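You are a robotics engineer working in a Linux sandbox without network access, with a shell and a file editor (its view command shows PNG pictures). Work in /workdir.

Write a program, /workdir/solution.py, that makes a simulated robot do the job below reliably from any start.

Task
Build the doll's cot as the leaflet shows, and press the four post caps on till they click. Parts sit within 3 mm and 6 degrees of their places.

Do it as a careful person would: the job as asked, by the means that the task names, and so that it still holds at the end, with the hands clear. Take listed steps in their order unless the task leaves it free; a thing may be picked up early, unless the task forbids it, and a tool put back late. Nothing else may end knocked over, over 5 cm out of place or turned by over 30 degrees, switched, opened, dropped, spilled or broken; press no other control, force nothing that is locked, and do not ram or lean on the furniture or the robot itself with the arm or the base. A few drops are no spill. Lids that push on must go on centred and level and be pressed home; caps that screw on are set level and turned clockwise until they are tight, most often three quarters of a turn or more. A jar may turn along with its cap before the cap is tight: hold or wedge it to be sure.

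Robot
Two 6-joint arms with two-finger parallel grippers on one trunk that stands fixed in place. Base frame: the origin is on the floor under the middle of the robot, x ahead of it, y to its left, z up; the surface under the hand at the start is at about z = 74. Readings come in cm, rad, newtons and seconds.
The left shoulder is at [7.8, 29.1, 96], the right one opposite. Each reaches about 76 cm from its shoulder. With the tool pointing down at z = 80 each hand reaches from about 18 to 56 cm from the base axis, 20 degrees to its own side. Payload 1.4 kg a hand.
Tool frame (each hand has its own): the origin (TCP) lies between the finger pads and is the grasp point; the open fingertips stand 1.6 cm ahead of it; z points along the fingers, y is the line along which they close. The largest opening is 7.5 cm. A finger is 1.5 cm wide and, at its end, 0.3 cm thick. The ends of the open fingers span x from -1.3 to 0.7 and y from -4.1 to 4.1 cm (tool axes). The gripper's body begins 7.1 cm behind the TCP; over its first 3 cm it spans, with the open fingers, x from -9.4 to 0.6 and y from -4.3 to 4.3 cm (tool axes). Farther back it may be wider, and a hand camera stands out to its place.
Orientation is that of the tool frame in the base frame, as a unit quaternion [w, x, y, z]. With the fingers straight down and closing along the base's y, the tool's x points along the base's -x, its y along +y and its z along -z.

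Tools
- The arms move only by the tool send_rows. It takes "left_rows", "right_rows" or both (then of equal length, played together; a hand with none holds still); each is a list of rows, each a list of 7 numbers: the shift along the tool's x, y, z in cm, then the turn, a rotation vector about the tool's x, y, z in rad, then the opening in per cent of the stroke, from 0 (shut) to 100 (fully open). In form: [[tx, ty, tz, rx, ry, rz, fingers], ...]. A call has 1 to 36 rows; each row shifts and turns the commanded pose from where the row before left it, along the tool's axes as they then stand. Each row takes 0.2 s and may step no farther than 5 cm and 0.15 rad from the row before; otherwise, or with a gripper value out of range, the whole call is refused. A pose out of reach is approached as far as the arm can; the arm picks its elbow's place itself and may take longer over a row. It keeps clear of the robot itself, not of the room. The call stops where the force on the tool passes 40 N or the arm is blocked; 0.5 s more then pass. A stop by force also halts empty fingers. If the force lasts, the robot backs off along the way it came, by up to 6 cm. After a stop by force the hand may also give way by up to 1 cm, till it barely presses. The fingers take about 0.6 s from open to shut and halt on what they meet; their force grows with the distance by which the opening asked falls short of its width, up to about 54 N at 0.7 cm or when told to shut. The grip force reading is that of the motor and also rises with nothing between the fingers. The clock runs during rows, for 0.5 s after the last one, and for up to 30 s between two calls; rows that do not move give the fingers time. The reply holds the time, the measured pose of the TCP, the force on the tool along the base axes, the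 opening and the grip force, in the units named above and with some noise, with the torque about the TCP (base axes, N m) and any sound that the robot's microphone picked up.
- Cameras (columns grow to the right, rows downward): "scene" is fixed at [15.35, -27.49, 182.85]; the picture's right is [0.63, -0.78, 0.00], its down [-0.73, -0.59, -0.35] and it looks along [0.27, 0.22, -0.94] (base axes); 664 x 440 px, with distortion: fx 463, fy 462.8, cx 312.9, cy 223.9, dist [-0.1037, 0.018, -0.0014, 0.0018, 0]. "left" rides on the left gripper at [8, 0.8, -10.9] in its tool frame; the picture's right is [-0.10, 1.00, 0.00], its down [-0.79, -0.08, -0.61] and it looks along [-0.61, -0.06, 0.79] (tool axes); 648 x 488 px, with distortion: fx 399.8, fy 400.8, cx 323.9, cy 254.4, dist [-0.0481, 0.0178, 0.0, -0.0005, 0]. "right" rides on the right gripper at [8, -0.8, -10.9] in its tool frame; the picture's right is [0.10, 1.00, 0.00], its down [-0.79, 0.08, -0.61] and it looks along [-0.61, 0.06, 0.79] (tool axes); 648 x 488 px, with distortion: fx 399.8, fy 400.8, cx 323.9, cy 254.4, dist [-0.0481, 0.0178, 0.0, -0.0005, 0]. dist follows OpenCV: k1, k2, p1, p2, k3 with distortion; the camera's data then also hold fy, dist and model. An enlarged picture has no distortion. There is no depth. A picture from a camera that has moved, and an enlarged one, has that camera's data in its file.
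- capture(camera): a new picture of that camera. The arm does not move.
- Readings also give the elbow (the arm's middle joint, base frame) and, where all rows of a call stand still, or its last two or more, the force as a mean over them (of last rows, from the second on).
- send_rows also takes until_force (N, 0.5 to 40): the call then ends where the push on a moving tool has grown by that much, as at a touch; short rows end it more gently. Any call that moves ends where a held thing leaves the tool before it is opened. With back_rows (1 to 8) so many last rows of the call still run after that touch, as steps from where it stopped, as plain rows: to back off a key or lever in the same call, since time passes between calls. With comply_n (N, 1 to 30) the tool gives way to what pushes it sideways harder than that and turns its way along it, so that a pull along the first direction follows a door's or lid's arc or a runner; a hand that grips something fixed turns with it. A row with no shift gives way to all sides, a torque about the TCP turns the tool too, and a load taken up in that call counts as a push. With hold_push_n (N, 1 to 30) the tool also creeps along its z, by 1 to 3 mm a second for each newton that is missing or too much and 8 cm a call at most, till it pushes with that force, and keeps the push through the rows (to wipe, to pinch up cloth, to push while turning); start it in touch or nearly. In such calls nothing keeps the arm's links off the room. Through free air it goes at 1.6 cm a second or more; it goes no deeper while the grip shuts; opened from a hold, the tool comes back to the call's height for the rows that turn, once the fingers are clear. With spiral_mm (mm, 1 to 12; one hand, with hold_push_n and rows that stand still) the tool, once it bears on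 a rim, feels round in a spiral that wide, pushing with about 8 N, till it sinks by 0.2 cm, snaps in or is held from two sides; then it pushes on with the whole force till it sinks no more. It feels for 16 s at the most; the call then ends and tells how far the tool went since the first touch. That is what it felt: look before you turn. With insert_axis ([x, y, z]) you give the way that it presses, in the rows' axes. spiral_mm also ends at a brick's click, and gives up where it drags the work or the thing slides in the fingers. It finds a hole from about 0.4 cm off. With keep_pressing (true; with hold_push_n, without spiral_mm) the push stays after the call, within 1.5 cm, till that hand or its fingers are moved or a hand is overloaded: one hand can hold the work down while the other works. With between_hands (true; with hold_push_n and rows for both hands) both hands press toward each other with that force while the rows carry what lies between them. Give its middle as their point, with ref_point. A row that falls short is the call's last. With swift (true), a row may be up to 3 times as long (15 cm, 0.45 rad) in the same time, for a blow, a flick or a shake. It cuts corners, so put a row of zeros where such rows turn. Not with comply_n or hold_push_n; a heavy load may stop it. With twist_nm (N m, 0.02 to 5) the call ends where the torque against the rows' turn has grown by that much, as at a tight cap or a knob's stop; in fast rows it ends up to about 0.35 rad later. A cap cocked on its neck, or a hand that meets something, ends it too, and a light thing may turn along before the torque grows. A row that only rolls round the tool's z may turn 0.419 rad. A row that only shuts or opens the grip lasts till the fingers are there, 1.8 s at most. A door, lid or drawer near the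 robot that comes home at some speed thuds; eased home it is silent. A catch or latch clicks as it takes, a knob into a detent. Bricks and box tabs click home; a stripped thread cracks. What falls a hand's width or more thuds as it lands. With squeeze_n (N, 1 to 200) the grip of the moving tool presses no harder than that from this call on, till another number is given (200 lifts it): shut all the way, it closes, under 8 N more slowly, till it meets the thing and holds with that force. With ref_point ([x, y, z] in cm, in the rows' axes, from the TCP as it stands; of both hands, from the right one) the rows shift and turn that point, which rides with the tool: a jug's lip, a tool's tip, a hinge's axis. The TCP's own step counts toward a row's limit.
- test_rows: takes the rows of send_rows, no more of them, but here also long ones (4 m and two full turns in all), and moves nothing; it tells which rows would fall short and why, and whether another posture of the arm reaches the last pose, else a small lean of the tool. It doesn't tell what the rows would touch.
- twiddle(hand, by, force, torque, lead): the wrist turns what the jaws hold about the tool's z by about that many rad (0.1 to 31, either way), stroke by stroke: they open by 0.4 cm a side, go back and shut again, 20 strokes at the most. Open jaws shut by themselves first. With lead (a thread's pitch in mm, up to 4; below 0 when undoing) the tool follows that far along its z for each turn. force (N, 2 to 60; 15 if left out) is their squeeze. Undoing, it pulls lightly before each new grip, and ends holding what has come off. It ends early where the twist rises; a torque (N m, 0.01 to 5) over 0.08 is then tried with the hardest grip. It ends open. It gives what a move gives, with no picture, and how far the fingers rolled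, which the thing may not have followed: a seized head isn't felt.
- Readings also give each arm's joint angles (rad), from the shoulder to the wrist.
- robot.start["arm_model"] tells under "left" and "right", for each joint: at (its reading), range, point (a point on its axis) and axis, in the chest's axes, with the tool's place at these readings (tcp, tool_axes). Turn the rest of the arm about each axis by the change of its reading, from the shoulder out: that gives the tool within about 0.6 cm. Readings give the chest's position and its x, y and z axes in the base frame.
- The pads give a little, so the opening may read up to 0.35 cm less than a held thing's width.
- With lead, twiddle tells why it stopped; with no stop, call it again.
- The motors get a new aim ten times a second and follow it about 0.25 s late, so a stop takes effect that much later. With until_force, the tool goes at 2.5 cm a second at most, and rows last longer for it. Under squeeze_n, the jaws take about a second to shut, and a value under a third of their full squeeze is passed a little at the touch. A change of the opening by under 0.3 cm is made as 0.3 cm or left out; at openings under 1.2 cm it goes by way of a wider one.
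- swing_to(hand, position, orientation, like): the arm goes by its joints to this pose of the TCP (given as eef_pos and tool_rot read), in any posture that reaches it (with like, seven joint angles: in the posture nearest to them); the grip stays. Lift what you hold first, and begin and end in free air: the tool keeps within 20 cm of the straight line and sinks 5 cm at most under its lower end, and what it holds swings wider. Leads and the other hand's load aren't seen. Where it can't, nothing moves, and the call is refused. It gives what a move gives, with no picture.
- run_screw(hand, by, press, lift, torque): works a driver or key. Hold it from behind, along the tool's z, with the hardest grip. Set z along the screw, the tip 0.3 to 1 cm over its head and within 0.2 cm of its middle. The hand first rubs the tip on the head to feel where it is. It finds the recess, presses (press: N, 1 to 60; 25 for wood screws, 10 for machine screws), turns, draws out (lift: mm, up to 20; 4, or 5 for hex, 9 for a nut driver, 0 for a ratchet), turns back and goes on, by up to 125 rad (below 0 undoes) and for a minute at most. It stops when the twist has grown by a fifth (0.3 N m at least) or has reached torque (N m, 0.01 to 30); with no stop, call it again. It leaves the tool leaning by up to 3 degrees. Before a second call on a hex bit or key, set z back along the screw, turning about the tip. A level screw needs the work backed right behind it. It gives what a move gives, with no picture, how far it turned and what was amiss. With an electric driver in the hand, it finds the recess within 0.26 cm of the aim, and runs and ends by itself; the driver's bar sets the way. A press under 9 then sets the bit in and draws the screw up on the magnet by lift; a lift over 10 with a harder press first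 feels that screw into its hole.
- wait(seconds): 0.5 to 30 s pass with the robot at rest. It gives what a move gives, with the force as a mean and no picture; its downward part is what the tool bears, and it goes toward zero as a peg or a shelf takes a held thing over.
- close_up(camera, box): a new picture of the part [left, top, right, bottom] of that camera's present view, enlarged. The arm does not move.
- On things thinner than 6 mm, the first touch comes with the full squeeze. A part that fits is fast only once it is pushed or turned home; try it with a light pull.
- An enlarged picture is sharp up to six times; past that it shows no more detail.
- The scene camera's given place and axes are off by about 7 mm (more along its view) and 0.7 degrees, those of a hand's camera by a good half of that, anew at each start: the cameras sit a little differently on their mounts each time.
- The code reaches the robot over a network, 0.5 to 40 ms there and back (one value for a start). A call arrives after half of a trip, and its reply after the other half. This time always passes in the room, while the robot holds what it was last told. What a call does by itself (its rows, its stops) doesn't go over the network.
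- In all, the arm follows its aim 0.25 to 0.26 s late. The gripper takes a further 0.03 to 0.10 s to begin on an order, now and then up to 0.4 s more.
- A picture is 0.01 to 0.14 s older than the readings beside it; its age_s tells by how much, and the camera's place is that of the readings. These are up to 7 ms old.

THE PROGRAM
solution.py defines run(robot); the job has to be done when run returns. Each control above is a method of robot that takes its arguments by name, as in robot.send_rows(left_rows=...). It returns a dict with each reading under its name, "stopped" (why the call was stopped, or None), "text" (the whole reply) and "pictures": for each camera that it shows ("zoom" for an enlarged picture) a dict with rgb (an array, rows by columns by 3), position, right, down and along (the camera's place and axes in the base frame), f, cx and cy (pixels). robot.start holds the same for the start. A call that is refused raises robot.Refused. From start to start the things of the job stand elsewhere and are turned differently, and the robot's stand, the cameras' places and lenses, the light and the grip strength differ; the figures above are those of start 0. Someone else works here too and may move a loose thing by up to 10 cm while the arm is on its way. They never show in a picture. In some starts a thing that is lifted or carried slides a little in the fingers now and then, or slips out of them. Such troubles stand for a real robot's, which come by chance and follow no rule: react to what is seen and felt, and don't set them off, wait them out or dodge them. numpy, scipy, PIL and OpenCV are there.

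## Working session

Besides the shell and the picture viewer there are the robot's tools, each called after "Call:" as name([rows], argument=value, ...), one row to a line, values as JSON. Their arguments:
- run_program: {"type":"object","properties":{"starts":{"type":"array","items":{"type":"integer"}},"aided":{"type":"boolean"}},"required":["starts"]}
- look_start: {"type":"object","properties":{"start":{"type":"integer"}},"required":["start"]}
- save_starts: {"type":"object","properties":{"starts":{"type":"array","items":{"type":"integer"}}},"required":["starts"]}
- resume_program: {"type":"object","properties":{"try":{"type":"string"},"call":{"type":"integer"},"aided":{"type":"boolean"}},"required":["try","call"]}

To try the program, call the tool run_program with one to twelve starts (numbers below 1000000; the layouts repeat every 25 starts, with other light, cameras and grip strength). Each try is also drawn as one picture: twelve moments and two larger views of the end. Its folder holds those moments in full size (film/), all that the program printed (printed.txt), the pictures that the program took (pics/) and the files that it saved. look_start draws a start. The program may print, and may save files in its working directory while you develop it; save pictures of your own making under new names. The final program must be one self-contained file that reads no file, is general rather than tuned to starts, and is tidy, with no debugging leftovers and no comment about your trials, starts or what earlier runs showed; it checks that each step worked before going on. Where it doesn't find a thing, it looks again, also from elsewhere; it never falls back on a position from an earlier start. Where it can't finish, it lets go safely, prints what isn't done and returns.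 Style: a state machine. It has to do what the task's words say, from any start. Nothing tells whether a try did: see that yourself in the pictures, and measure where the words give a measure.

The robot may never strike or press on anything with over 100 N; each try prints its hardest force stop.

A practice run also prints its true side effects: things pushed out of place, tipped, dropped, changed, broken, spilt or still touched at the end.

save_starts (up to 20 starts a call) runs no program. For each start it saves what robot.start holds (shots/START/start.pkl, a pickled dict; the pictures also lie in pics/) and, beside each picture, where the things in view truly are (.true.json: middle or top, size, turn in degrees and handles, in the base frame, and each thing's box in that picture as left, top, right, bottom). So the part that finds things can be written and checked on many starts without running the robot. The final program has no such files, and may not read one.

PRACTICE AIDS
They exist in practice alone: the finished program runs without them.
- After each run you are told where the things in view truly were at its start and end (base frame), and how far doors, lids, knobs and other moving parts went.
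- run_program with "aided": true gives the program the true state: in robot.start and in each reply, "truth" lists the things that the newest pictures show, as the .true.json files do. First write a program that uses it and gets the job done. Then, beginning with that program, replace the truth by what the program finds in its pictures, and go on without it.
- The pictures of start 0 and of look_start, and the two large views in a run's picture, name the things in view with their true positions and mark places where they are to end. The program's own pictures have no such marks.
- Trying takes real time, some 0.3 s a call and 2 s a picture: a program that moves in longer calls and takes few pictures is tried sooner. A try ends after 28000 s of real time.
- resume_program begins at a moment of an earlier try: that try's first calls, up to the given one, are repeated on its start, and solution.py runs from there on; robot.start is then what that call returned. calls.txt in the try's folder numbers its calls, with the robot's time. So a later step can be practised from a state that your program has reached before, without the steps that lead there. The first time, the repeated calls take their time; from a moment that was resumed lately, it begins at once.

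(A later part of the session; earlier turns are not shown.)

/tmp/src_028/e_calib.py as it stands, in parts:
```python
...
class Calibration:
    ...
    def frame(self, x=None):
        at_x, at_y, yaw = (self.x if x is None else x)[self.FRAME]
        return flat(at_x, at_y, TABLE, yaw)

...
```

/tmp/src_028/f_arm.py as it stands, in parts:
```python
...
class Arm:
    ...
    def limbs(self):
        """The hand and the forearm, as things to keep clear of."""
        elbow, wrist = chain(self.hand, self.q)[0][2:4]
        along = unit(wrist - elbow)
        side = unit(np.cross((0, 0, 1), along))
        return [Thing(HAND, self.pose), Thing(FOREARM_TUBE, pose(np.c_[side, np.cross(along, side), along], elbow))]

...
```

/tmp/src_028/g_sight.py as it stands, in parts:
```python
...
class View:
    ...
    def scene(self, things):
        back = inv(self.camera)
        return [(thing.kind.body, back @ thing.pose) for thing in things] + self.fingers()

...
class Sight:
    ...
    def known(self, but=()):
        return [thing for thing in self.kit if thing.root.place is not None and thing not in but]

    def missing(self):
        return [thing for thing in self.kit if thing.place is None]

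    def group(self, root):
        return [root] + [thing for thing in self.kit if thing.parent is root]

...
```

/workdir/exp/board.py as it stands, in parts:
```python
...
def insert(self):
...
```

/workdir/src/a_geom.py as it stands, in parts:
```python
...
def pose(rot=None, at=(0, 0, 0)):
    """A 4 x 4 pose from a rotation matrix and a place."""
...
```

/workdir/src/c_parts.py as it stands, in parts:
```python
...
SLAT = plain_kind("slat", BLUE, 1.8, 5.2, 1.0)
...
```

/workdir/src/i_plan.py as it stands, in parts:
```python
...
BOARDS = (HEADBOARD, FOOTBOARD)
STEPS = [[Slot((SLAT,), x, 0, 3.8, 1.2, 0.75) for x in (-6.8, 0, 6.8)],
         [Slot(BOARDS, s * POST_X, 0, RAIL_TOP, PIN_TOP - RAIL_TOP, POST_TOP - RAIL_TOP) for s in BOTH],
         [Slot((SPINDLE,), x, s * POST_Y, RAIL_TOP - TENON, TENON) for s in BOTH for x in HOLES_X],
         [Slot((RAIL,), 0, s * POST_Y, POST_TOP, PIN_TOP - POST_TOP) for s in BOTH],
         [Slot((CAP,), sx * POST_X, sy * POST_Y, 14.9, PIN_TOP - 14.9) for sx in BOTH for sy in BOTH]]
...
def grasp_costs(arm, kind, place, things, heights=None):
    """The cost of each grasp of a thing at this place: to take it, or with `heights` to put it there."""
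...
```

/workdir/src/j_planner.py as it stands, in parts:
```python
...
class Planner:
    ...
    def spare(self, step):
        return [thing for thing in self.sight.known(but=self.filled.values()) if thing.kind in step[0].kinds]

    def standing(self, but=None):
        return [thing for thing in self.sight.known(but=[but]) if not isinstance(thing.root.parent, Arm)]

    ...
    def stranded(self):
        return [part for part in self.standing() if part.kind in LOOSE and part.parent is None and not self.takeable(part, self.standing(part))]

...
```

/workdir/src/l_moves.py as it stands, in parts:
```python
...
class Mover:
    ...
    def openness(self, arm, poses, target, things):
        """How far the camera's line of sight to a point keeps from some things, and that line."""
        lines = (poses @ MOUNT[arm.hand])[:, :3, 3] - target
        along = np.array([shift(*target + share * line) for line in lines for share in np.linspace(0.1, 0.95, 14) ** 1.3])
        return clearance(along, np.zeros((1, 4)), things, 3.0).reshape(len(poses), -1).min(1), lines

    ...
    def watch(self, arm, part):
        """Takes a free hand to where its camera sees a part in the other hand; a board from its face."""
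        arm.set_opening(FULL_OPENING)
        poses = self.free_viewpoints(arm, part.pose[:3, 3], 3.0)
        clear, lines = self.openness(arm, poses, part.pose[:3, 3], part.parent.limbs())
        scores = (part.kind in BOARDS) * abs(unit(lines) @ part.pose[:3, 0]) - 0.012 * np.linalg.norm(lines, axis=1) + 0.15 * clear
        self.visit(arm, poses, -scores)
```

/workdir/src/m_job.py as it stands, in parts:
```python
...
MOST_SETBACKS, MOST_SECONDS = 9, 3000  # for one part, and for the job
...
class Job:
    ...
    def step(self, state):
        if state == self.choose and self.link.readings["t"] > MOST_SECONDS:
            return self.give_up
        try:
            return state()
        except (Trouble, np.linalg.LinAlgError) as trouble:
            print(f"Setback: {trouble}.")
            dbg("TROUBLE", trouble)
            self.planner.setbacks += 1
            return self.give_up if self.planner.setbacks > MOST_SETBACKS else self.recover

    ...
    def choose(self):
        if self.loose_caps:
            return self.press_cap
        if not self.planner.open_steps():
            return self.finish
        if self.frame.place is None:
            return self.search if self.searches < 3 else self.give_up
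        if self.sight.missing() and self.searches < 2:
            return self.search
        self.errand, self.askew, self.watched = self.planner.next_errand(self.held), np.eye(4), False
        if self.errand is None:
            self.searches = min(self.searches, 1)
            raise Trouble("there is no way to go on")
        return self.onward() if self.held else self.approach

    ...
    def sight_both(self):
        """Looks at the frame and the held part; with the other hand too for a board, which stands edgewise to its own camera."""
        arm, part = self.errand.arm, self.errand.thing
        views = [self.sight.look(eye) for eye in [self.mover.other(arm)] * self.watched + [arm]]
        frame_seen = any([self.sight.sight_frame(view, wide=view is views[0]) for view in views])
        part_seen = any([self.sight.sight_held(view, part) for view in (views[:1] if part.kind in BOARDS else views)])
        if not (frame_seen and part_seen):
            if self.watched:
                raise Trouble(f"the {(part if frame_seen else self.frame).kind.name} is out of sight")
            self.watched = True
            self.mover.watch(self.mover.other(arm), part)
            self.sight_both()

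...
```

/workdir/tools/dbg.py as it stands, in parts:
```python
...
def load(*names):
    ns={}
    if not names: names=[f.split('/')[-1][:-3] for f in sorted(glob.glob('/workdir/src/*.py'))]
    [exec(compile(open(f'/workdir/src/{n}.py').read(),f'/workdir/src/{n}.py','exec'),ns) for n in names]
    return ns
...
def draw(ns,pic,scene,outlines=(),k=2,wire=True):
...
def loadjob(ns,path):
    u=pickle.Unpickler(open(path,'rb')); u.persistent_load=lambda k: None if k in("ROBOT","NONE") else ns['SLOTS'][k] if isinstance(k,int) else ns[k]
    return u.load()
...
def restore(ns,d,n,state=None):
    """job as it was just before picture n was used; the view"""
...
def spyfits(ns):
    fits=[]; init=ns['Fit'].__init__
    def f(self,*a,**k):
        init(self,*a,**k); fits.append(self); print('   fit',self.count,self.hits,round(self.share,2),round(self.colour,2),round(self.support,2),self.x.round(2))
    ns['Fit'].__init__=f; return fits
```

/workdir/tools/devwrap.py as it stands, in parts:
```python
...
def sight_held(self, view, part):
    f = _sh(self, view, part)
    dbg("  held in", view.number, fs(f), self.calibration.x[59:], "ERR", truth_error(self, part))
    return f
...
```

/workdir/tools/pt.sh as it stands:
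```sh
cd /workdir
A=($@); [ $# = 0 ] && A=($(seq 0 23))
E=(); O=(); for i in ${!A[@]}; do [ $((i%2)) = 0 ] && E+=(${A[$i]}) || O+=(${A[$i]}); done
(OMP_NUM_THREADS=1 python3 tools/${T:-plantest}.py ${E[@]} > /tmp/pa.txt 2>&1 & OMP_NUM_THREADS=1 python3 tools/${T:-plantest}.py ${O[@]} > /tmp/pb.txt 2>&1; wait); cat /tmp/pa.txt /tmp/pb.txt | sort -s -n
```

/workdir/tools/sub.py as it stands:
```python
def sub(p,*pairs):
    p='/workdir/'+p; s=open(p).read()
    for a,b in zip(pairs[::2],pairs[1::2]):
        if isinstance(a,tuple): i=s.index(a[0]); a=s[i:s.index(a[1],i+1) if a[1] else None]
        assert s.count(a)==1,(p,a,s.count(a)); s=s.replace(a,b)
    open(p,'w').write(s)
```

```bash
cd /workdir && python3 - <<'E'
import sys,re; sys.path.insert(0,'tools')
from sub import sub
sub('src/m_job.py','''        if state == self.choose and self.link.readings["t"] > MOST_SECONDS:
            return self.give_up
''','','''        if self.frame.place is None:
            return self.search if self.searches < 3 else self.give_up
        if self.sight.missing() and self.searches < 2:
''','''        if self.link.readings["t"] > MOST_SECONDS or self.frame.place is None and self.searches >= 3:
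            return self.give_up
        if self.frame.place is None or self.sight.missing() and self.searches < 2:
''')
E
(T=dry nohup bash tools/pt.sh 6 14 16 13 18 21 23 10 > /tmp/dry.txt 2>&1 &)
cat > /tmp/h.py <<'E'
import sys; sys.path.insert(0,'/workdir/tools')
from dbg import *
ns=load(); globals().update(ns)
job=loadjob(ns,'runs/028_start114/state_0345_choose.pk')[0]; P=job.planner
s=P.spare(STEPS[0])[0]; print(s.pose[:3,3],P.stranded(),[grasp_costs(a,SLAT,s.pose,P.standing(s)).min() for a in job.arms.values()])
fits=spyfits(ns); ims=[]
for n in (37,39,45):
    job,v=restore(ns,'runs/028_start114',n); print(n); part=job.held; fits.clear()
    job.sight.sight_held(v,part)
    ims.append(draw(ns,v.picture,v.scene([part]),k=1))
cv2.imwrite('view/a.png',np.hstack(ims))
E
python3 /tmp/h.py
```

```text
[ 64.449 -36.381  73.447] [] [np.float64(inf), np.float64(0.5087330206776138)]
37
   fit 41 13 0.32 0.0 0.18 [-0.19  0.07 -0.05 -0.01 -0.    0.01]
   fit 45 28 0.62 0.32 0.36 [ 0.1   0.22 -0.57 -0.08  0.08  0.01]
   fit 45 28 0.62 0.32 0.36 [ 0.11  0.22 -0.56 -0.08  0.08  0.01]
39
   fit 34 10 0.29 0.06 0.25 [ 0.08 -0.02 -0.15 -0.01  0.    0.  ]
   fit 42 28 0.67 0.38 0.51 [ 0.02 -0.05 -0.27 -0.08 -0.01  0.  ]
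   fit 42 30 0.71 0.38 0.53 [ 0.03 -0.04 -0.27 -0.08 -0.    0.  ]
45
   fit 14 8 0.57 0.23 0.46 [ 0.2  -0.06 -0.16 -0.03  0.01  0.01]
   fit 17 11 0.65 0.42 0.5 [ 0.1   0.01 -0.26  0.04  0.02 -0.  ]
   fit 17 11 0.65 0.42 0.5 [ 0.1   0.01 -0.26  0.04  0.02 -0.  ]
```

View /workdir/view/a.png

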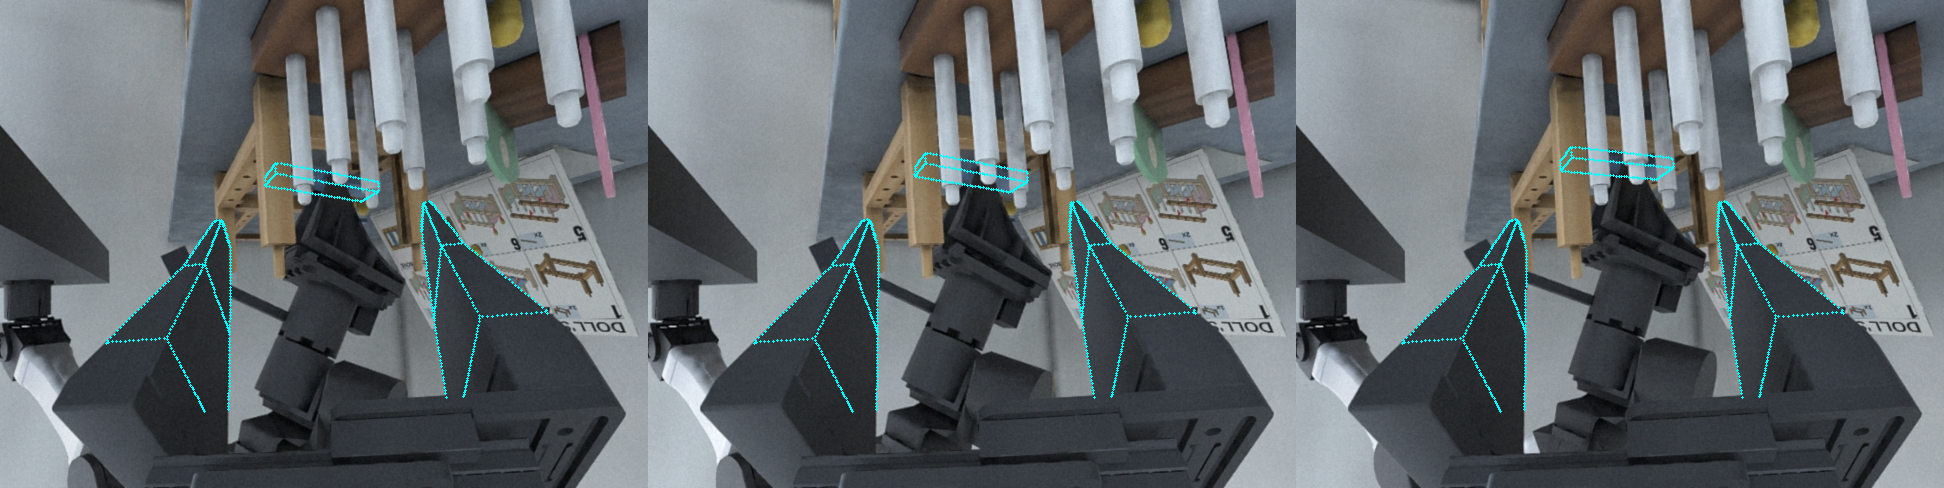

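```bash
cd /workdir && python3 - <<'E'
import sys,re; sys.path.insert(0,'tools')
from sub import sub
sub('src/l_moves.py','''        clear, lines = self.openness(arm, poses, part.pose[:3, 3], part.parent.limbs())
''','''        around = self.sight.known(but=[part] + self.sight.group(self.sight.frame))
        clear, lines = self.openness(arm, poses, part.pose[:3, 3], part.parent.limbs() + around)
''','+ 0.15 * clear\n        self.visit','+ 0.2 * clear\n        self.visit')
sub('src/m_job.py','''any([self.sight.sight_held(view, part) for view in (views[:1] if part.kind in BOARDS else views)])''','''any(self.sight.sight_held(view, part) for view in (views[:1] if part.kind in BOARDS else views[::-1]))''')
E
sleep 100; cat /tmp/dry.txt | sed 's/<frame [a-z]* [0-9]*> //g' | cut -c1-330; python3 tools/build.py exp/all.py
```

```text
(no output)
```

```bash
cd /workdir && sleep 75; cat /tmp/pa.txt /tmp/pb.txt | sed 's/<frame [a-z]* [0-9]*> //g' | cut -c1-330
```

```text
6: set_:rame <gap grip 0.1> set_: cap t t t d d e e e e e e e e l l p p p p {The cot is built.} [3603, 553] 76s
16: set_: cap set_:rame t t t d d e e e e e e e e l l p p p p {The cot is built.} [3609, 555] 47s
18: drag:slat set_:slat set_:rail set_: cap set_:rame t t t d <gap seat 0.1> d e e e e e e e e l l p p p p {The cot is built.} [4302, 629] 66s
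14: set_:rame t t t d d e e e e e e e e l l p p p p {The cot is built.} [3565, 534] 41s
13: drag:slat set_:slat set_:rame t t t d d e e e e e e e e l l p p p p {The cot is built.} [3854, 561] 41s
21: drag:rail set_:rame t t drag:rail t d d e e e e <held spindle enter 27> <placed spindle 5> e e e e l l p p p p {The cot is built.} [3675, 559] 71s
```

```bash
cd /workdir && rm -rf /tmp/src_029; cp -r src /tmp/src_029
```

```text
(no output)
```

Call:
run_program(starts=[117,119,120,122,123,131,135,139], aided=true)

```text
start 117: the program ran to its end; ended at 1329 s after 936 calls; force stops 0; side effects: none; picture: runs/029_start117/film.png
truly, at the start (base frame, cm): cot frame middle [40.0, -22.6, 82.0], turned -91.0 degrees; bed slat middle [55.4, -29.7, 74.5], turned -22.0 degrees; bed slat middle [46.7, -51.8, 74.5], turned -125.0 degrees; bed slat middle [46.1, -69.2, 74.5], turned 67.0 degrees; headboard middle [54.6, 9.8, 80.2], turned -115.0 degrees; footboard middle [51.4, 2.8, 78.7], turned -115.0 degrees; cot spindle middle [30.3, 18.1, 80.6], turned -174.0 degrees; cot spindle middle [30.8, 13.7, 80.6], turned -174.0 degrees; cot spindle middle [31.2, 9.2, 80.6], turned -174.0 degrees; cot spindle middle [31.6, 4.7, 80.6], turned -174.0 degrees; cot spindle middle [35.3, 18.6, 80.6], turned -174.0 degrees; cot spindle middle [35.7, 14.2, 80.6], turned -174.0 degrees; cot spindle middle [36.2, 9.7, 80.6], turned -174.0 degrees; cot spindle middle [36.6, 5.2, 80.6], turned -174.0 degrees; top rail middle [25.1, -48.7, 74.7], turned -108.0 degrees; top rail middle [33.9, -57.3, 74.7], turned 88.0 degrees
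truly, at the end (base frame, cm): cot frame middle [40.0, -22.6, 82.0], turned -91.0 degrees; bed slat middle [40.0, -15.9, 78.3], turned -91.0 degrees; bed slat middle [39.9, -22.7, 78.3], turned -91.0 degrees; bed slat middle [39.8, -29.5, 78.3], turned 89.0 degrees; headboard middle [40.2, -10.7, 84.4], turned -91.0 degrees; footboard middle [39.8, -34.5, 82.9], turned -91.0 degrees; cot spindle middle [46.4, -20.4, 83.2], turned 111.0 degrees; cot spindle middle [46.3, -25.1, 83.2], turned 111.0 degrees; cot spindle middle [46.2, -29.7, 83.2], turned 111.0 degrees; cot spindle middle [33.4, -29.5, 83.2], turned 134.0 degrees; cot spindle middle [33.7, -15.6, 83.2], turned -173.0 degrees; cot spindle middle [33.5, -24.8, 83.2], turned -136.0 degrees; cot spindle middle [46.5, -15.8, 83.2], turned 88.0 degrees; cot spindle middle [33.6, -20.2, 83.2], turned -159.0 degrees; top rail middle [33.6, -22.6, 88.2], turned 89.0 degrees; top rail middle [46.3, -22.7, 88.2], turned -91.0 degrees
The cot is built.
filled 19 [936] [196] 78

start 119: the program ran to its end; ended at 1091 s after 738 calls; force stops 0; side effects: none; picture: runs/029_start119/film.png
truly, at the start (base frame, cm): cot frame middle [41.3, -18.4, 82.0], turned 0.0 degrees; bed slat middle [45.5, -34.3, 74.5], turned -52.0 degrees; bed slat middle [39.4, -65.0, 74.5], turned -22.0 degrees; bed slat middle [50.0, -46.9, 74.5], turned -79.0 degrees; headboard middle [51.4, 19.1, 80.2], turned -86.0 degrees; footboard middle [51.9, 11.5, 78.7], turned -86.0 degrees; cot spindle middle [33.5, 24.5, 80.6], turned 165.0 degrees; cot spindle middle [32.3, 20.2, 80.6], turned 165.0 degrees; cot spindle middle [31.2, 15.8, 80.6], turned 165.0 degrees; cot spindle middle [30.0, 11.5, 80.6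], turned 165.0 degrees; cot spindle middle [38.3, 23.2, 80.6], turned 165.0 degrees; cot spindle middle [37.2, 18.9, 80.6], turned 165.0 degrees; cot spindle middle [36.0, 14.5, 80.6], turned 165.0 degrees; cot spindle middle [34.9, 10.2, 80.6], turned 165.0 degrees; top rail middle [31.5, -48.8, 74.7], turned -91.0 degrees; top rail middle [36.2, -43.4, 74.7], turned -87.0 degrees
truly, at the end (base frame, cm): cot frame middle [40.3, -13.5, 82.0], turned 0.0 degrees; bed slat middle [40.3, -13.5, 78.3], turned 0.0 degrees; bed slat middle [47.1, -13.6, 78.3], turned 180.0 degrees; bed slat middle [33.5, -13.6, 78.3], turned 0.0 degrees; headboard middle [51.4, 19.0, 80.2], turned -86.0 degrees; footboard middle [46.8, -31.9, 77.9], turned -135.0 degrees; cot spindle middle [33.5, 24.5, 80.6], turned 165.0 degrees; cot spindle middle [32.3, 20.2, 80.6], turned 165.0 degrees; cot spindle middle [31.2, 15.8, 80.6], turned 165.0 degrees; cot spindle middle [30.0, 11.5, 80.6], turned 165.0 degrees; cot spindle middle [38.3, 23.2, 80.6], turned 165.0 degrees; cot spindle middle [37.2, 18.9, 80.6], turned 165.0 degrees; cot spindle middle [36.0, 14.5, 80.6], turned 165.0 degrees; cot spindle middle [34.9, 10.2, 80.6], turned 165.0 degrees; top rail middle [31.5, -48.8, 74.7], turned -91.0 degrees; top rail middle [36.2, -43.4, 74.7], turned -87.0 degrees
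Setback: the right arm fell short.
Setback: the right arm fell short.
Setback: the right arm fell short.
Setback: the right arm fell short.
Setback: the right arm fell short.
Setback: the right arm fell short.
Setback: the right arm fell short.
Setback: the right arm fell short.
Setback: the right arm fell short.
Setback: the right arm fell short.
Not done: 2 headboard or footboard, 8 spindle, 2 top rail, 4 post cap
filled 3 [738] [171] 95

start 120: the program ran to its end; ended at 1651 s after 1172 calls; force stops 0; side effects: none; picture: runs/029_start120/film.png
truly, at the start (base frame, cm): cot frame middle [49.4, -20.0, 82.0], turned -38.0 degrees; bed slat middle [64.9, -38.5, 74.5], turned -100.0 degrees; bed slat middle [57.0, -50.2, 74.5], turned 74.0 degrees; bed slat middle [63.4, -62.2, 74.5], turned -92.0 degrees; headboard middle [60.2, 12.7, 80.2], turned -96.0 degrees; footboard middle [59.5, 5.1, 78.7], turned -96.0 degrees; cot spindle middle [41.3, 21.3, 80.6], turned -171.0 degrees; cot spindle middle [41.9, 16.9, 80.6], turned -171.0 degrees; cot spindle middle [42.6, 12.4, 80.6], turned -171.0 degrees; cot spindle middle [43.3, 8.0, 80.6], turned -171.0 degrees; cot spindle middle [46.2, 22.1, 80.6], turned -171.0 degrees; cot spindle middle [46.9, 17.6, 80.6], turned -171.0 degrees; cot spindle middle [47.5, 13.2, 80.6], turned -171.0 degrees; cot spindle middle [48.2, 8.7, 80.6], turned -171.0 degrees; top rail middle [45.2, -51.2, 74.7], turned -102.0 degrees; top rail middle [33.7, -59.0, 74.7], turned -94.0 degrees
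truly, at the end (base frame, cm): cot frame middle [44.9, -16.0, 82.0], turned -15.0 degrees; bed slat middle [51.5, -17.7, 78.3], turned -15.0 degrees; bed slat middle [38.3, -14.2, 78.3], turned 165.0 degrees; bed slat middle [44.9, -16.1, 78.3], turned -15.0 degrees; headboard middle [33.4, -12.9, 84.4], turned 165.0 degrees; footboard middle [56.4, -19.1, 82.9], turned -15.0 degrees; cot spindle middle [53.3, -11.6, 83.2], turned -150.0 degrees; cot spindle middle [36.6, -20.4, 83.2], turned -128.0 degrees; cot spindle middle [41.1, -21.6, 83.2], turned -149.0 degrees; cot spindle middle [49.9, -24.0, 83.2], turned 97.0 degrees; cot spindle middle [48.8, -10.5, 83.2], turned -150.0 degrees; cot spindle middle [39.9, -8.0, 83.2], turned -173.0 degrees; cot spindle middle [44.4, -9.3, 83.2], turned -127.0 degrees; cot spindle middle [45.5, -22.8, 83.2], turned 142.0 degrees; top rail middle [46.6, -9.8, 88.2], turned -15.0 degrees; top rail middle [43.3, -22.2, 88.2], turned -15.0 degrees
Setback: the hand is held up at the spindle.
The cot is built.
filled 19 [1172] [240] 148

start 122: the program ran to its end; ended at 1534 s after 1146 calls; force stops 0; side effects: none; picture: runs/029_start122/film.png
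truly, at the start (base frame, cm): cot frame middle [41.5, -24.5, 82.0], turned -90.0 degrees; bed slat middle [53.9, -41.3, 74.5], turned -7.0 degrees; bed slat middle [60.5, -59.3, 74.5], turned -140.0 degrees; bed slat middle [46.7, -70.3, 74.5], turned -178.0 degrees; headboard middle [50.8, 9.9, 80.2], turned -92.0 degrees; footboard middle [50.6, 2.3, 78.7], turned -92.0 degrees; cot spindle middle [34.7, 7.5, 80.6], turned 173.0 degrees; cot spindle middle [34.2, 3.0, 80.6], turned 173.0 degrees; cot spindle middle [33.6, -1.4, 80.6], turned 173.0 degrees; cot spindle middle [33.1, -5.9, 80.6], turned 173.0 degrees; cot spindle middle [39.6, 6.9, 80.6], turned 173.0 degrees; cot spindle middle [39.1, 2.4, 80.6], turned 173.0 degrees; cot spindle middle [38.6, -2.0, 80.6], turned 173.0 degrees; cot spindle middle [38.0, -6.5, 80.6], turned 173.0 degrees; top rail middle [30.3, -57.3, 74.7], turned -89.0 degrees; top rail middle [39.1, -54.9, 74.7], turned 93.0 degrees
truly, at the end (base frame, cm): cot frame middle [43.6, -25.8, 82.0], turned -134.0 degrees; bed slat middle [39.0, -30.8, 78.3], turned -134.0 degrees; bed slat middle [43.7, -25.9, 78.3], turned -134.0 degrees; bed slat middle [48.4, -21.1, 78.3], turned -134.0 degrees; headboard middle [51.9, -17.3, 84.4], turned -134.0 degrees; footboard middle [35.4, -34.3, 82.9], turned -134.0 degrees; cot spindle middle [43.8, -16.4, 83.2], turned 159.0 degrees; cot spindle middle [49.8, -28.6, 83.2], turned 136.0 degrees; cot spindle middle [34.2, -26.4, 83.2], turned 91.0 degrees; cot spindle middle [46.6, -32.0, 83.2], turned 45.0 degrees; cot spindle middle [53.0, -25.3, 83.2], turned 136.0 degrees; cot spindle middle [40.7, -19.7, 83.2], turned -179.0 degrees; cot spindle middle [43.4, -35.3, 83.2],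 turned 46.0 degrees; cot spindle middle [37.4, -23.0, 83.2], turned 91.0 degrees; top rail middle [39.0, -21.4, 88.2], turned 46.0 degrees; top rail middle [48.2, -30.3, 88.2], turned -134.0 degrees
Setback: the right arm fell short.
The cot is built.
filled 19 [1146] [251] 119

start 123: the program ran to its end; ended at 1679 s after 1232 calls; force stops 0; side effects: none; picture: runs/029_start123/film.png
truly, at the start (base frame, cm): cot frame middle [47.5, -22.3, 82.0], turned -94.0 degrees; bed slat middle [60.7, -40.8, 74.5], turned -77.0 degrees; bed slat middle [56.1, -50.2, 74.5], turned -77.0 degrees; bed slat middle [60.7, -66.4, 74.5], turned 50.0 degrees; headboard middle [62.4, 8.3, 80.2], turned -112.0 degrees; footboard middle [59.6, 1.2, 78.7], turned -112.0 degrees; cot spindle middle [41.6, 17.6, 80.6], turned -173.0 degrees; cot spindle middle [42.2, 13.2, 80.6], turned -173.0 degrees; cot spindle middle [42.7, 8.7, 80.6], turned -173.0 degrees; cot spindle middle [43.3, 4.2, 80.6], turned -173.0 degrees; cot spindle middle [46.6, 18.3, 80.6], turned -173.0 degrees; cot spindle middle [47.2, 13.8, 80.6], turned -173.0 degrees; cot spindle middle [47.7, 9.3, 80.6], turned -173.0 degrees; cot spindle middle [48.3, 4.9, 80.6], turned -173.0 degrees; top rail middle [44.1, -59.5, 74.7], turned -93.0 degrees; top rail middle [52.1, -70.9, 74.7], turned -90.0 degrees
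truly, at the end (base frame, cm): cot frame middle [47.3, -16.1, 82.0], turned -90.0 degrees; bed slat middle [47.4, -9.3, 78.3], turned -90.0 degrees; bed slat middle [47.3, -22.9, 78.3], turned -90.0 degrees; bed slat middle [47.3, -16.1, 78.3], turned 90.0 degrees; headboard middle [47.3, -28.0, 84.4], turned 90.0 degrees; footboard middle [47.4, -4.2, 82.9], turned -90.0 degrees; cot spindle middle [40.9, -18.4, 83.2], turned -156.0 degrees; cot spindle middle [53.8, -9.2, 83.2], turned -157.0 degrees; cot spindle middle [53.7, -23.0, 83.2], turned 158.0 degrees; cot spindle middle [53.8, -13.8, 83.2], turned -180.0 degrees; cot spindle middle [41.0, -9.2, 83.2], turned -157.0 degrees; cot spindle middle [40.9, -13.8, 83.2], turned 158.0 degrees; cot spindle middle [40.9, -23.0, 83.2], turned 159.0 degrees; cot spindle middle [53.8, -18.4, 83.2], turned 113.0 degrees; top rail middle [40.9, -16.1, 88.2], turned 90.0 degrees; top rail middle [53.7, -16.1, 88.2], turned 90.0 degrees
The cot is built.
filled 19 [1232] [235] 184

start 131: the program ran to its end; ended at 1512 s after 1088 calls; force stops 0; side effects: none; picture: runs/029_start131/film.png
truly, at the start (base frame, cm): cot frame middle [42.1, -14.1, 82.0], turned 91.0 degrees; bed slat middle [44.9, -39.0, 74.5], turned -160.0 degrees; bed slat middle [59.3, -48.8, 74.5], turned -53.0 degrees; bed slat middle [43.6, -59.9, 74.5], turned -106.0 degrees; headboard middle [44.0, 11.2, 80.2], turned -102.0 degrees; footboard middle [42.4, 3.7, 78.7], turned -102.0 degrees; cot spindle middle [26.0, 20.0, 80.6], turned 174.0 degrees; cot spindle middle [25.5, 15.5, 80.6], turned 174.0 degrees; cot spindle middle [25.1, 11.1, 80.6], turned 174.0 degrees; cot spindle middle [24.6, 6.6,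 80.6], turned 174.0 degrees; cot spindle middle [30.9, 19.5, 80.6], turned 174.0 degrees; cot spindle middle [30.5, 15.0, 80.6], turned 174.0 degrees; cot spindle middle [30.0, 10.6, 80.6], turned 174.0 degrees; cot spindle middle [29.6, 6.1, 80.6], turned 174.0 degrees; top rail middle [27.3, -42.2, 74.7], turned -95.0 degrees; top rail middle [32.2, -49.4, 74.7], turned -90.0 degrees
truly, at the end (base frame, cm): cot frame middle [41.7, -13.4, 82.0], turned 91.0 degrees; bed slat middle [41.8, -13.4, 78.3], turned -89.0 degrees; bed slat middle [41.8, -20.2, 78.3], turned -89.0 degrees; bed slat middle [41.7, -6.6, 78.3], turned -89.0 degrees; headboard middle [41.6, -1.5, 84.4], turned -90.0 degrees; footboard middle [41.9, -25.4, 82.9], turned -89.0 degrees; cot spindle middle [48.1, -15.6, 83.2], turned 113.0 degrees; cot spindle middle [48.0, -6.5, 83.2], turned 91.0 degrees; cot spindle middle [35.3, -11.2, 83.2], turned -179.0 degrees; cot spindle middle [35.4, -15.8, 83.2], turned 136.0 degrees; cot spindle middle [35.2, -6.6, 83.2], turned 114.0 degrees; cot spindle middle [48.1, -11.1, 83.2], turned 91.0 degrees; cot spindle middle [48.2, -20.3, 83.2], turned 90.0 degrees; cot spindle middle [35.4, -20.4, 83.2], turned -179.0 degrees; top rail middle [35.3, -13.5, 88.2], turned 91.0 degrees; top rail middle [48.1, -13.3, 88.2], turned 91.0 degrees
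The cot is built.
filled 19 [1088] [211] 104

start 135: the program ran to its end; ended at 1714 s after 1246 calls; force stops 0; side effects: none; picture: runs/029_start135/film.png
truly, at the start (base frame, cm): cot frame middle [51.1, -6.7, 82.0], turned 92.0 degrees; bed slat middle [69.8, -8.4, 74.5], turned -1.0 degrees; bed slat middle [58.9, -32.9, 74.5], turned -116.0 degrees; bed slat middle [71.6, -46.2, 74.5], turned 42.0 degrees; headboard middle [60.4, 30.7, 80.2], turned -95.0 degrees; footboard middle [59.7, 23.1, 78.7], turned -95.0 degrees; cot spindle middle [36.2, 34.6, 80.6], turned -162.0 degrees; cot spindle middle [37.6, 30.3, 80.6], turned -162.0 degrees; cot spindle middle [39.0, 26.1, 80.6], turned -162.0 degrees; cot spindle middle [40.4, 21.8, 80.6], turned -162.0 degrees; cot spindle middle [40.9, 36.2, 80.6], turned -162.0 degrees; cot spindle middle [42.3, 31.9, 80.6], turned -162.0 degrees; cot spindle middle [43.7, 27.6, 80.6], turned -162.0 degrees; cot spindle middle [45.1, 23.4, 80.6], turned -162.0 degrees; top rail middle [47.7, -37.6, 74.7], turned 104.0 degrees; top rail middle [39.2, -28.7, 74.7], turned 90.0 degrees
truly, at the end (base frame, cm): cot frame middle [40.8, 1.8, 82.0], turned 91.0 degrees; bed slat middle [40.8, -5.1, 78.3], turned -89.0 degrees; bed slat middle [40.7, 8.6, 78.3], turned -90.0 degrees; bed slat middle [40.8, 1.7, 78.3], turned 91.0 degrees; headboard middle [41.0, -10.1, 84.4], turned -89.0 degrees; footboard middle [40.6, 13.6, 82.9], turned -89.0 degrees; cot spindle middle [47.3, -5.0, 83.2], turned -156.0 degrees; cot spindle middle [34.5, -0.6, 83.2], turned 90.0 degrees; cot spindle middle [47.1, 8.8, 83.2], turned -112.0 degrees; cot spindle middle [47.3, -0.4, 83.2], turned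 -112.0 degrees; cot spindle middle [34.4, 4.0, 83.2], turned -134.0 degrees; cot spindle middle [47.2, 4.2, 83.2], turned -111.0 degrees; cot spindle middle [34.5, -5.2, 83.2], turned 115.0 degrees; top rail middle [47.2, 1.9, 88.2], turned -89.0 degrees; top rail middle [34.4, 1.7, 88.2], turned 91.0 degrees; post cap middle [47.1, 13.8, 90.1], turned -76.0 degrees
The cot is built.
filled 19 [1246] [255] 145

start 139: the program ran to its end; ended at 1970 s after 1510 calls; force stops 0; side effects: none; picture: runs/029_start139/film.png
truly, at the start (base frame, cm): cot frame middle [53.6, -6.2, 82.0], turned 3.0 degrees; bed slat middle [46.5, -27.6, 74.5], turned 2.0 degrees; bed slat middle [65.4, -36.7, 74.5], turned -89.0 degrees; bed slat middle [53.5, -44.3, 74.5], turned -117.0 degrees; headboard middle [58.1, 26.3, 80.2], turned -119.0 degrees; footboard middle [54.4, 19.7, 78.7], turned -119.0 degrees; cot spindle middle [35.2, 36.1, 80.6], turned 175.0 degrees; cot spindle middle [34.8, 31.6, 80.6], turned 175.0 degrees; cot spindle middle [34.5, 27.2, 80.6], turned 175.0 degrees; cot spindle middle [34.1, 22.7, 80.6], turned 175.0 degrees; cot spindle middle [40.2, 35.7, 80.6], turned 175.0 degrees; cot spindle middle [39.8, 31.2, 80.6], turned 175.0 degrees; cot spindle middle [39.4, 26.7, 80.6], turned 175.0 degrees; cot spindle middle [39.1, 22.2, 80.6], turned 175.0 degrees; top rail middle [41.5, -35.0, 74.7], turned -90.0 degrees; top rail middle [48.9, -55.3, 74.7], turned -5.0 degrees
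truly, at the end (base frame, cm): cot frame middle [40.2, 3.7, 82.0], turned 90.0 degrees; bed slat middle [40.4, 10.5, 78.3], turned 90.0 degrees; bed slat middle [40.2, 3.7, 78.3], turned -90.0 degrees; bed slat middle [40.1, -3.1, 78.3], turned -90.0 degrees; headboard middle [40.2, -8.2, 84.4], turned -90.0 degrees; footboard middle [40.3, 15.6, 82.9], turned -90.0 degrees; cot spindle middle [33.8, 1.4, 83.2], turned 112.0 degrees; cot spindle middle [33.9, 6.0, 83.2], turned 157.0 degrees; cot spindle middle [46.6, -3.2, 83.2], turned -157.0 degrees; cot spindle middle [46.7, 10.6, 83.2], turned 89.0 degrees; cot spindle middle [33.8, -3.2, 83.2], turned 180.0 degrees; cot spindle middle [46.6, 6.0, 83.2], turned 113.0 degrees; cot spindle middle [46.6, 1.4, 83.2], turned 113.0 degrees; top rail middle [46.6, 3.7, 88.2], turned 90.0 degrees; top rail middle [33.9, 3.8, 88.2], turned 90.0 degrees; post cap middle [46.7, 15.6, 90.1], turned -59.0 degrees
Setback: the frame is out of sight.
Setback: the top rail does not go in.
Setback: the top rail does not go in.
The cot is built.
filled 19 [1510] [304] 155
```

```bash
cd /workdir; python3 tools/brief.py runs/029_start119 | cut -c1-420; grep -A3 -B6 "TROUBLE" runs/029_start119/log.txt | head -44 | cut -c1-330; grep -B8 -A2 "TROUBLE" runs/029_start122/log.txt | cut -c1-330
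```

```text
# runs/029_start119

50 r ost cap p0.15 c1.4 set (0.1,0.2,0.00)
74 r frame p0.00 c2.5 set (0.1,-0.1,-0.00)
96 r slat p0.55 c4.7... P-0.74/0.65 S-0.92/-0.82 C-0.86/-0.77 H-0.18 ok n80 s1.0 z-0.07 T(0.1,0.0,0.0,0)
152 r slat p0.00 c1.3. P-0.60/0.71 S-0.85/-0.80 C-0.84/-0.78 H-0.14 ok n84 s1.0 z0.00 T(0.1,-0.1,0.0,0)
189 r slat p0.55 c4.5. P-0.75/0.64 S-0.86/-0.88 C-0.80/-0.83 H-0.08 ok n80 s1.0 z-0.06 T(0.1,0.1,0.0,0)
230 r otboard p0.95 c6.7 !256 the right arm fell short!... P-0.51/-0.03 !297 the right arm fell short!.. P-0.28/0.28 C-0.20/0.35. P-0.57/0.04 !349 the right arm fell short!.... P-0.56/0.03 S-0.96/-0.56 C-0.92/-0.51 !403 the right arm fell short!.... P-0.10/0.53 C0.00/0.64... P-0.62/0.00 !484 the right arm fell short!.. P-0.67/-0.02 S-1.24/-1.04 C-1.19/-0.95 !525 the right arm fell short!..... P-0.67/-0.20 S-1.38/-1.1
[249 p56 59s] frame in 56 right 622 0.95 0.90 0.86 x=0.8 [ 39.61  -13.805  -0.005]
[254 p58 59s] frame in 57 left 232 0.85 0.77 0.79 x=2.4 [ 39.596 -13.725  -0.002]
[254 p58 59s] frame in 58 right None [ 39.596 -13.725  -0.002]
[254 p58 59s]   held in 57 n=122 0.81 0.80 0.62 x=2.0 [-0.16  -0.016 -0.074  0.001  0.002 -0.004] ERR (array([ 0.06, -0.03, -0.02]), 3)
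[254 p58 59s] == dip
[255 p58 59s] TEXT ['right hand out of reach, approached as far as the arm can: row 1 (row 1: the arm would meet the other arm; short by 1.0 cm and 0.035 rad)']
[256 p58 59s] TROUBLE the right arm fell short
[256 p58 59s] == recover
[258 p58 59s] == choose
[258 p58 60s] == carry right footboard [ 52. -14.] to [11.9  0.   5. ] pitch 0.95 at [0.  1.9 6.9] cost 7.5
--
[290 p67 61s] frame in 66 left 236 0.83 0.76 0.77 x=0.9 [ 39.591 -13.69   -0.001]
[290 p67 61s] frame in 67 right None [ 39.591 -13.69   -0.001]
[290 p67 61s]   held in 66 n=122 0.76 0.75 0.45 x=0.2 [-0.203 -0.02  -0.098  0.003  0.004 -0.004] ERR (array([ 0.09, -0.05,  0.06]), 3)
[290 p67 61s] miss [ 0.015  0.069 -0.166  0.024 -0.009 -0.011] seen [ 0.02   0.067 -0.157  0.025 -0.01  -0.008]
[294 p67 61s]   press [-0.51  -0.027]
[296 p67 61s] TEXT ['right hand out of reach, approached as far as the arm can: row 3 (row 3: the arm would meet the other arm; short by 0.4 cm and 0.017 rad)']
[297 p67 61s] TROUBLE the right arm fell short
[297 p67 61s] == recover
[301 p67 61s] == choose
[301 p67 63s] == carry right footboard [ 51. -14.] to [11.9  0.   5. ] pitch 0.95 at [0.  1.9 6.9] cost 14.0
--
[342 p80 65s] frame in 79 left 248 0.85 0.78 0.77 x=0.2 [ 39.611 -13.648   0.001]
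[342 p80 65s] frame in 80 right None [ 39.611 -13.648   0.001]
[342 p80 65s]   held in 79 n=122 0.78 0.75 0.48 x=0.5 [-0.279  0.024 -0.101  0.007  0.008  0.003] ERR (array([ 0.04, -0.06,  0.08]), 3)
[342 p80 65s] miss [-0.025 -0.004 -0.007  0.004 -0.027 -0.035] seen [-0.016 -0.037  0.028  0.003 -0.03  -0.036]
[346 p80 65s]   press [-0.566  0.038]
[348 p80 65s] TEXT ['right hand out of reach, approached as far as the arm can: row 1 (row 1: the arm would meet the other arm; short by 0.3 cm and 0.017 rad)']
[349 p80 65s] TROUBLE the right arm fell short
[349 p80 65s] == recover
[353 p80 65s] == choose
[353 p80 67s] == carry right footboard [ 51. -14.] to [11.9  0.   5. ] pitch 0.95 at [0.  1.9 6.9] cost 19.8
--
[401 p93 69s] frame in 92 left 236 0.83 0.78 0.74 x=0.2 [ 39.595 -13.654  -0.001]
[401 p93 69s] frame in 93 right None [ 39.595 -13.654  -0.001]
[401 p93 69s]   held in 92 n=114 0.82 0.80 0.49 x=0.3 [-0.29   0.026 -0.073  0.009  0.007  0.003] ERR (array([0.04, 0.03, 0.11]), 2)
[401 p93 69s]   corners [-0.923 -0.507]
[401 p93 69s] == seat
[402 p93 69s] TEXT ['right hand out of reach, approached as far as the arm can: row 7 (row 7: the arm would meet the other arm; short by 0.7 cm and 0.0 rad)']
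[403 p93 69s] TROUBLE the right arm fell short
[403 p93 69s] == recover
[408 p93 69s] == choose
[408 p93 70s] == carry right footboard [ 52. -14.] to [11.9  0.   5. ] pitch 0.95 at [0.  1.9 6.9] cost 23.1
--
[1028 p231 112s] == approach right post cap [26. -0.] to [11.9  6.4 14.9] pitch 0.30 at [-0.2  0.   2. ] cost 3.6
[1031 p232 113s] frame in 232 right 159 0.86 0.80 0.74 x=0.4 [ 42.571 -25.913   0.796]
[1031 p232 113s]   loose post cap 232 n=60 1.00 1.00 1.00 x=0.3
[1033 p233 113s] frame in 233 right 92 0.80 0.75 0.60 x=0.6 [ 42.574 -25.908   0.796]
[1033 p233 113s]   loose post cap 233 n=68 1.00 1.00 1.00 x=0.2
[1033 p233 113s] change [ 0.086  0.398  0.009  0.    -0.    -0.002]
[1033 p233 113s] == grip
[1036 p233 113s] TEXT ["right hand out of reach, approached as far as the arm can: row 2 (row 2: the arm would meet the robot's body; short by 0.5 cm and 0.0 rad)"]
[1037 p233 113s] TROUBLE the right arm fell short
[1037 p233 113s] == recover
[1039 p233 113s] == choose
```

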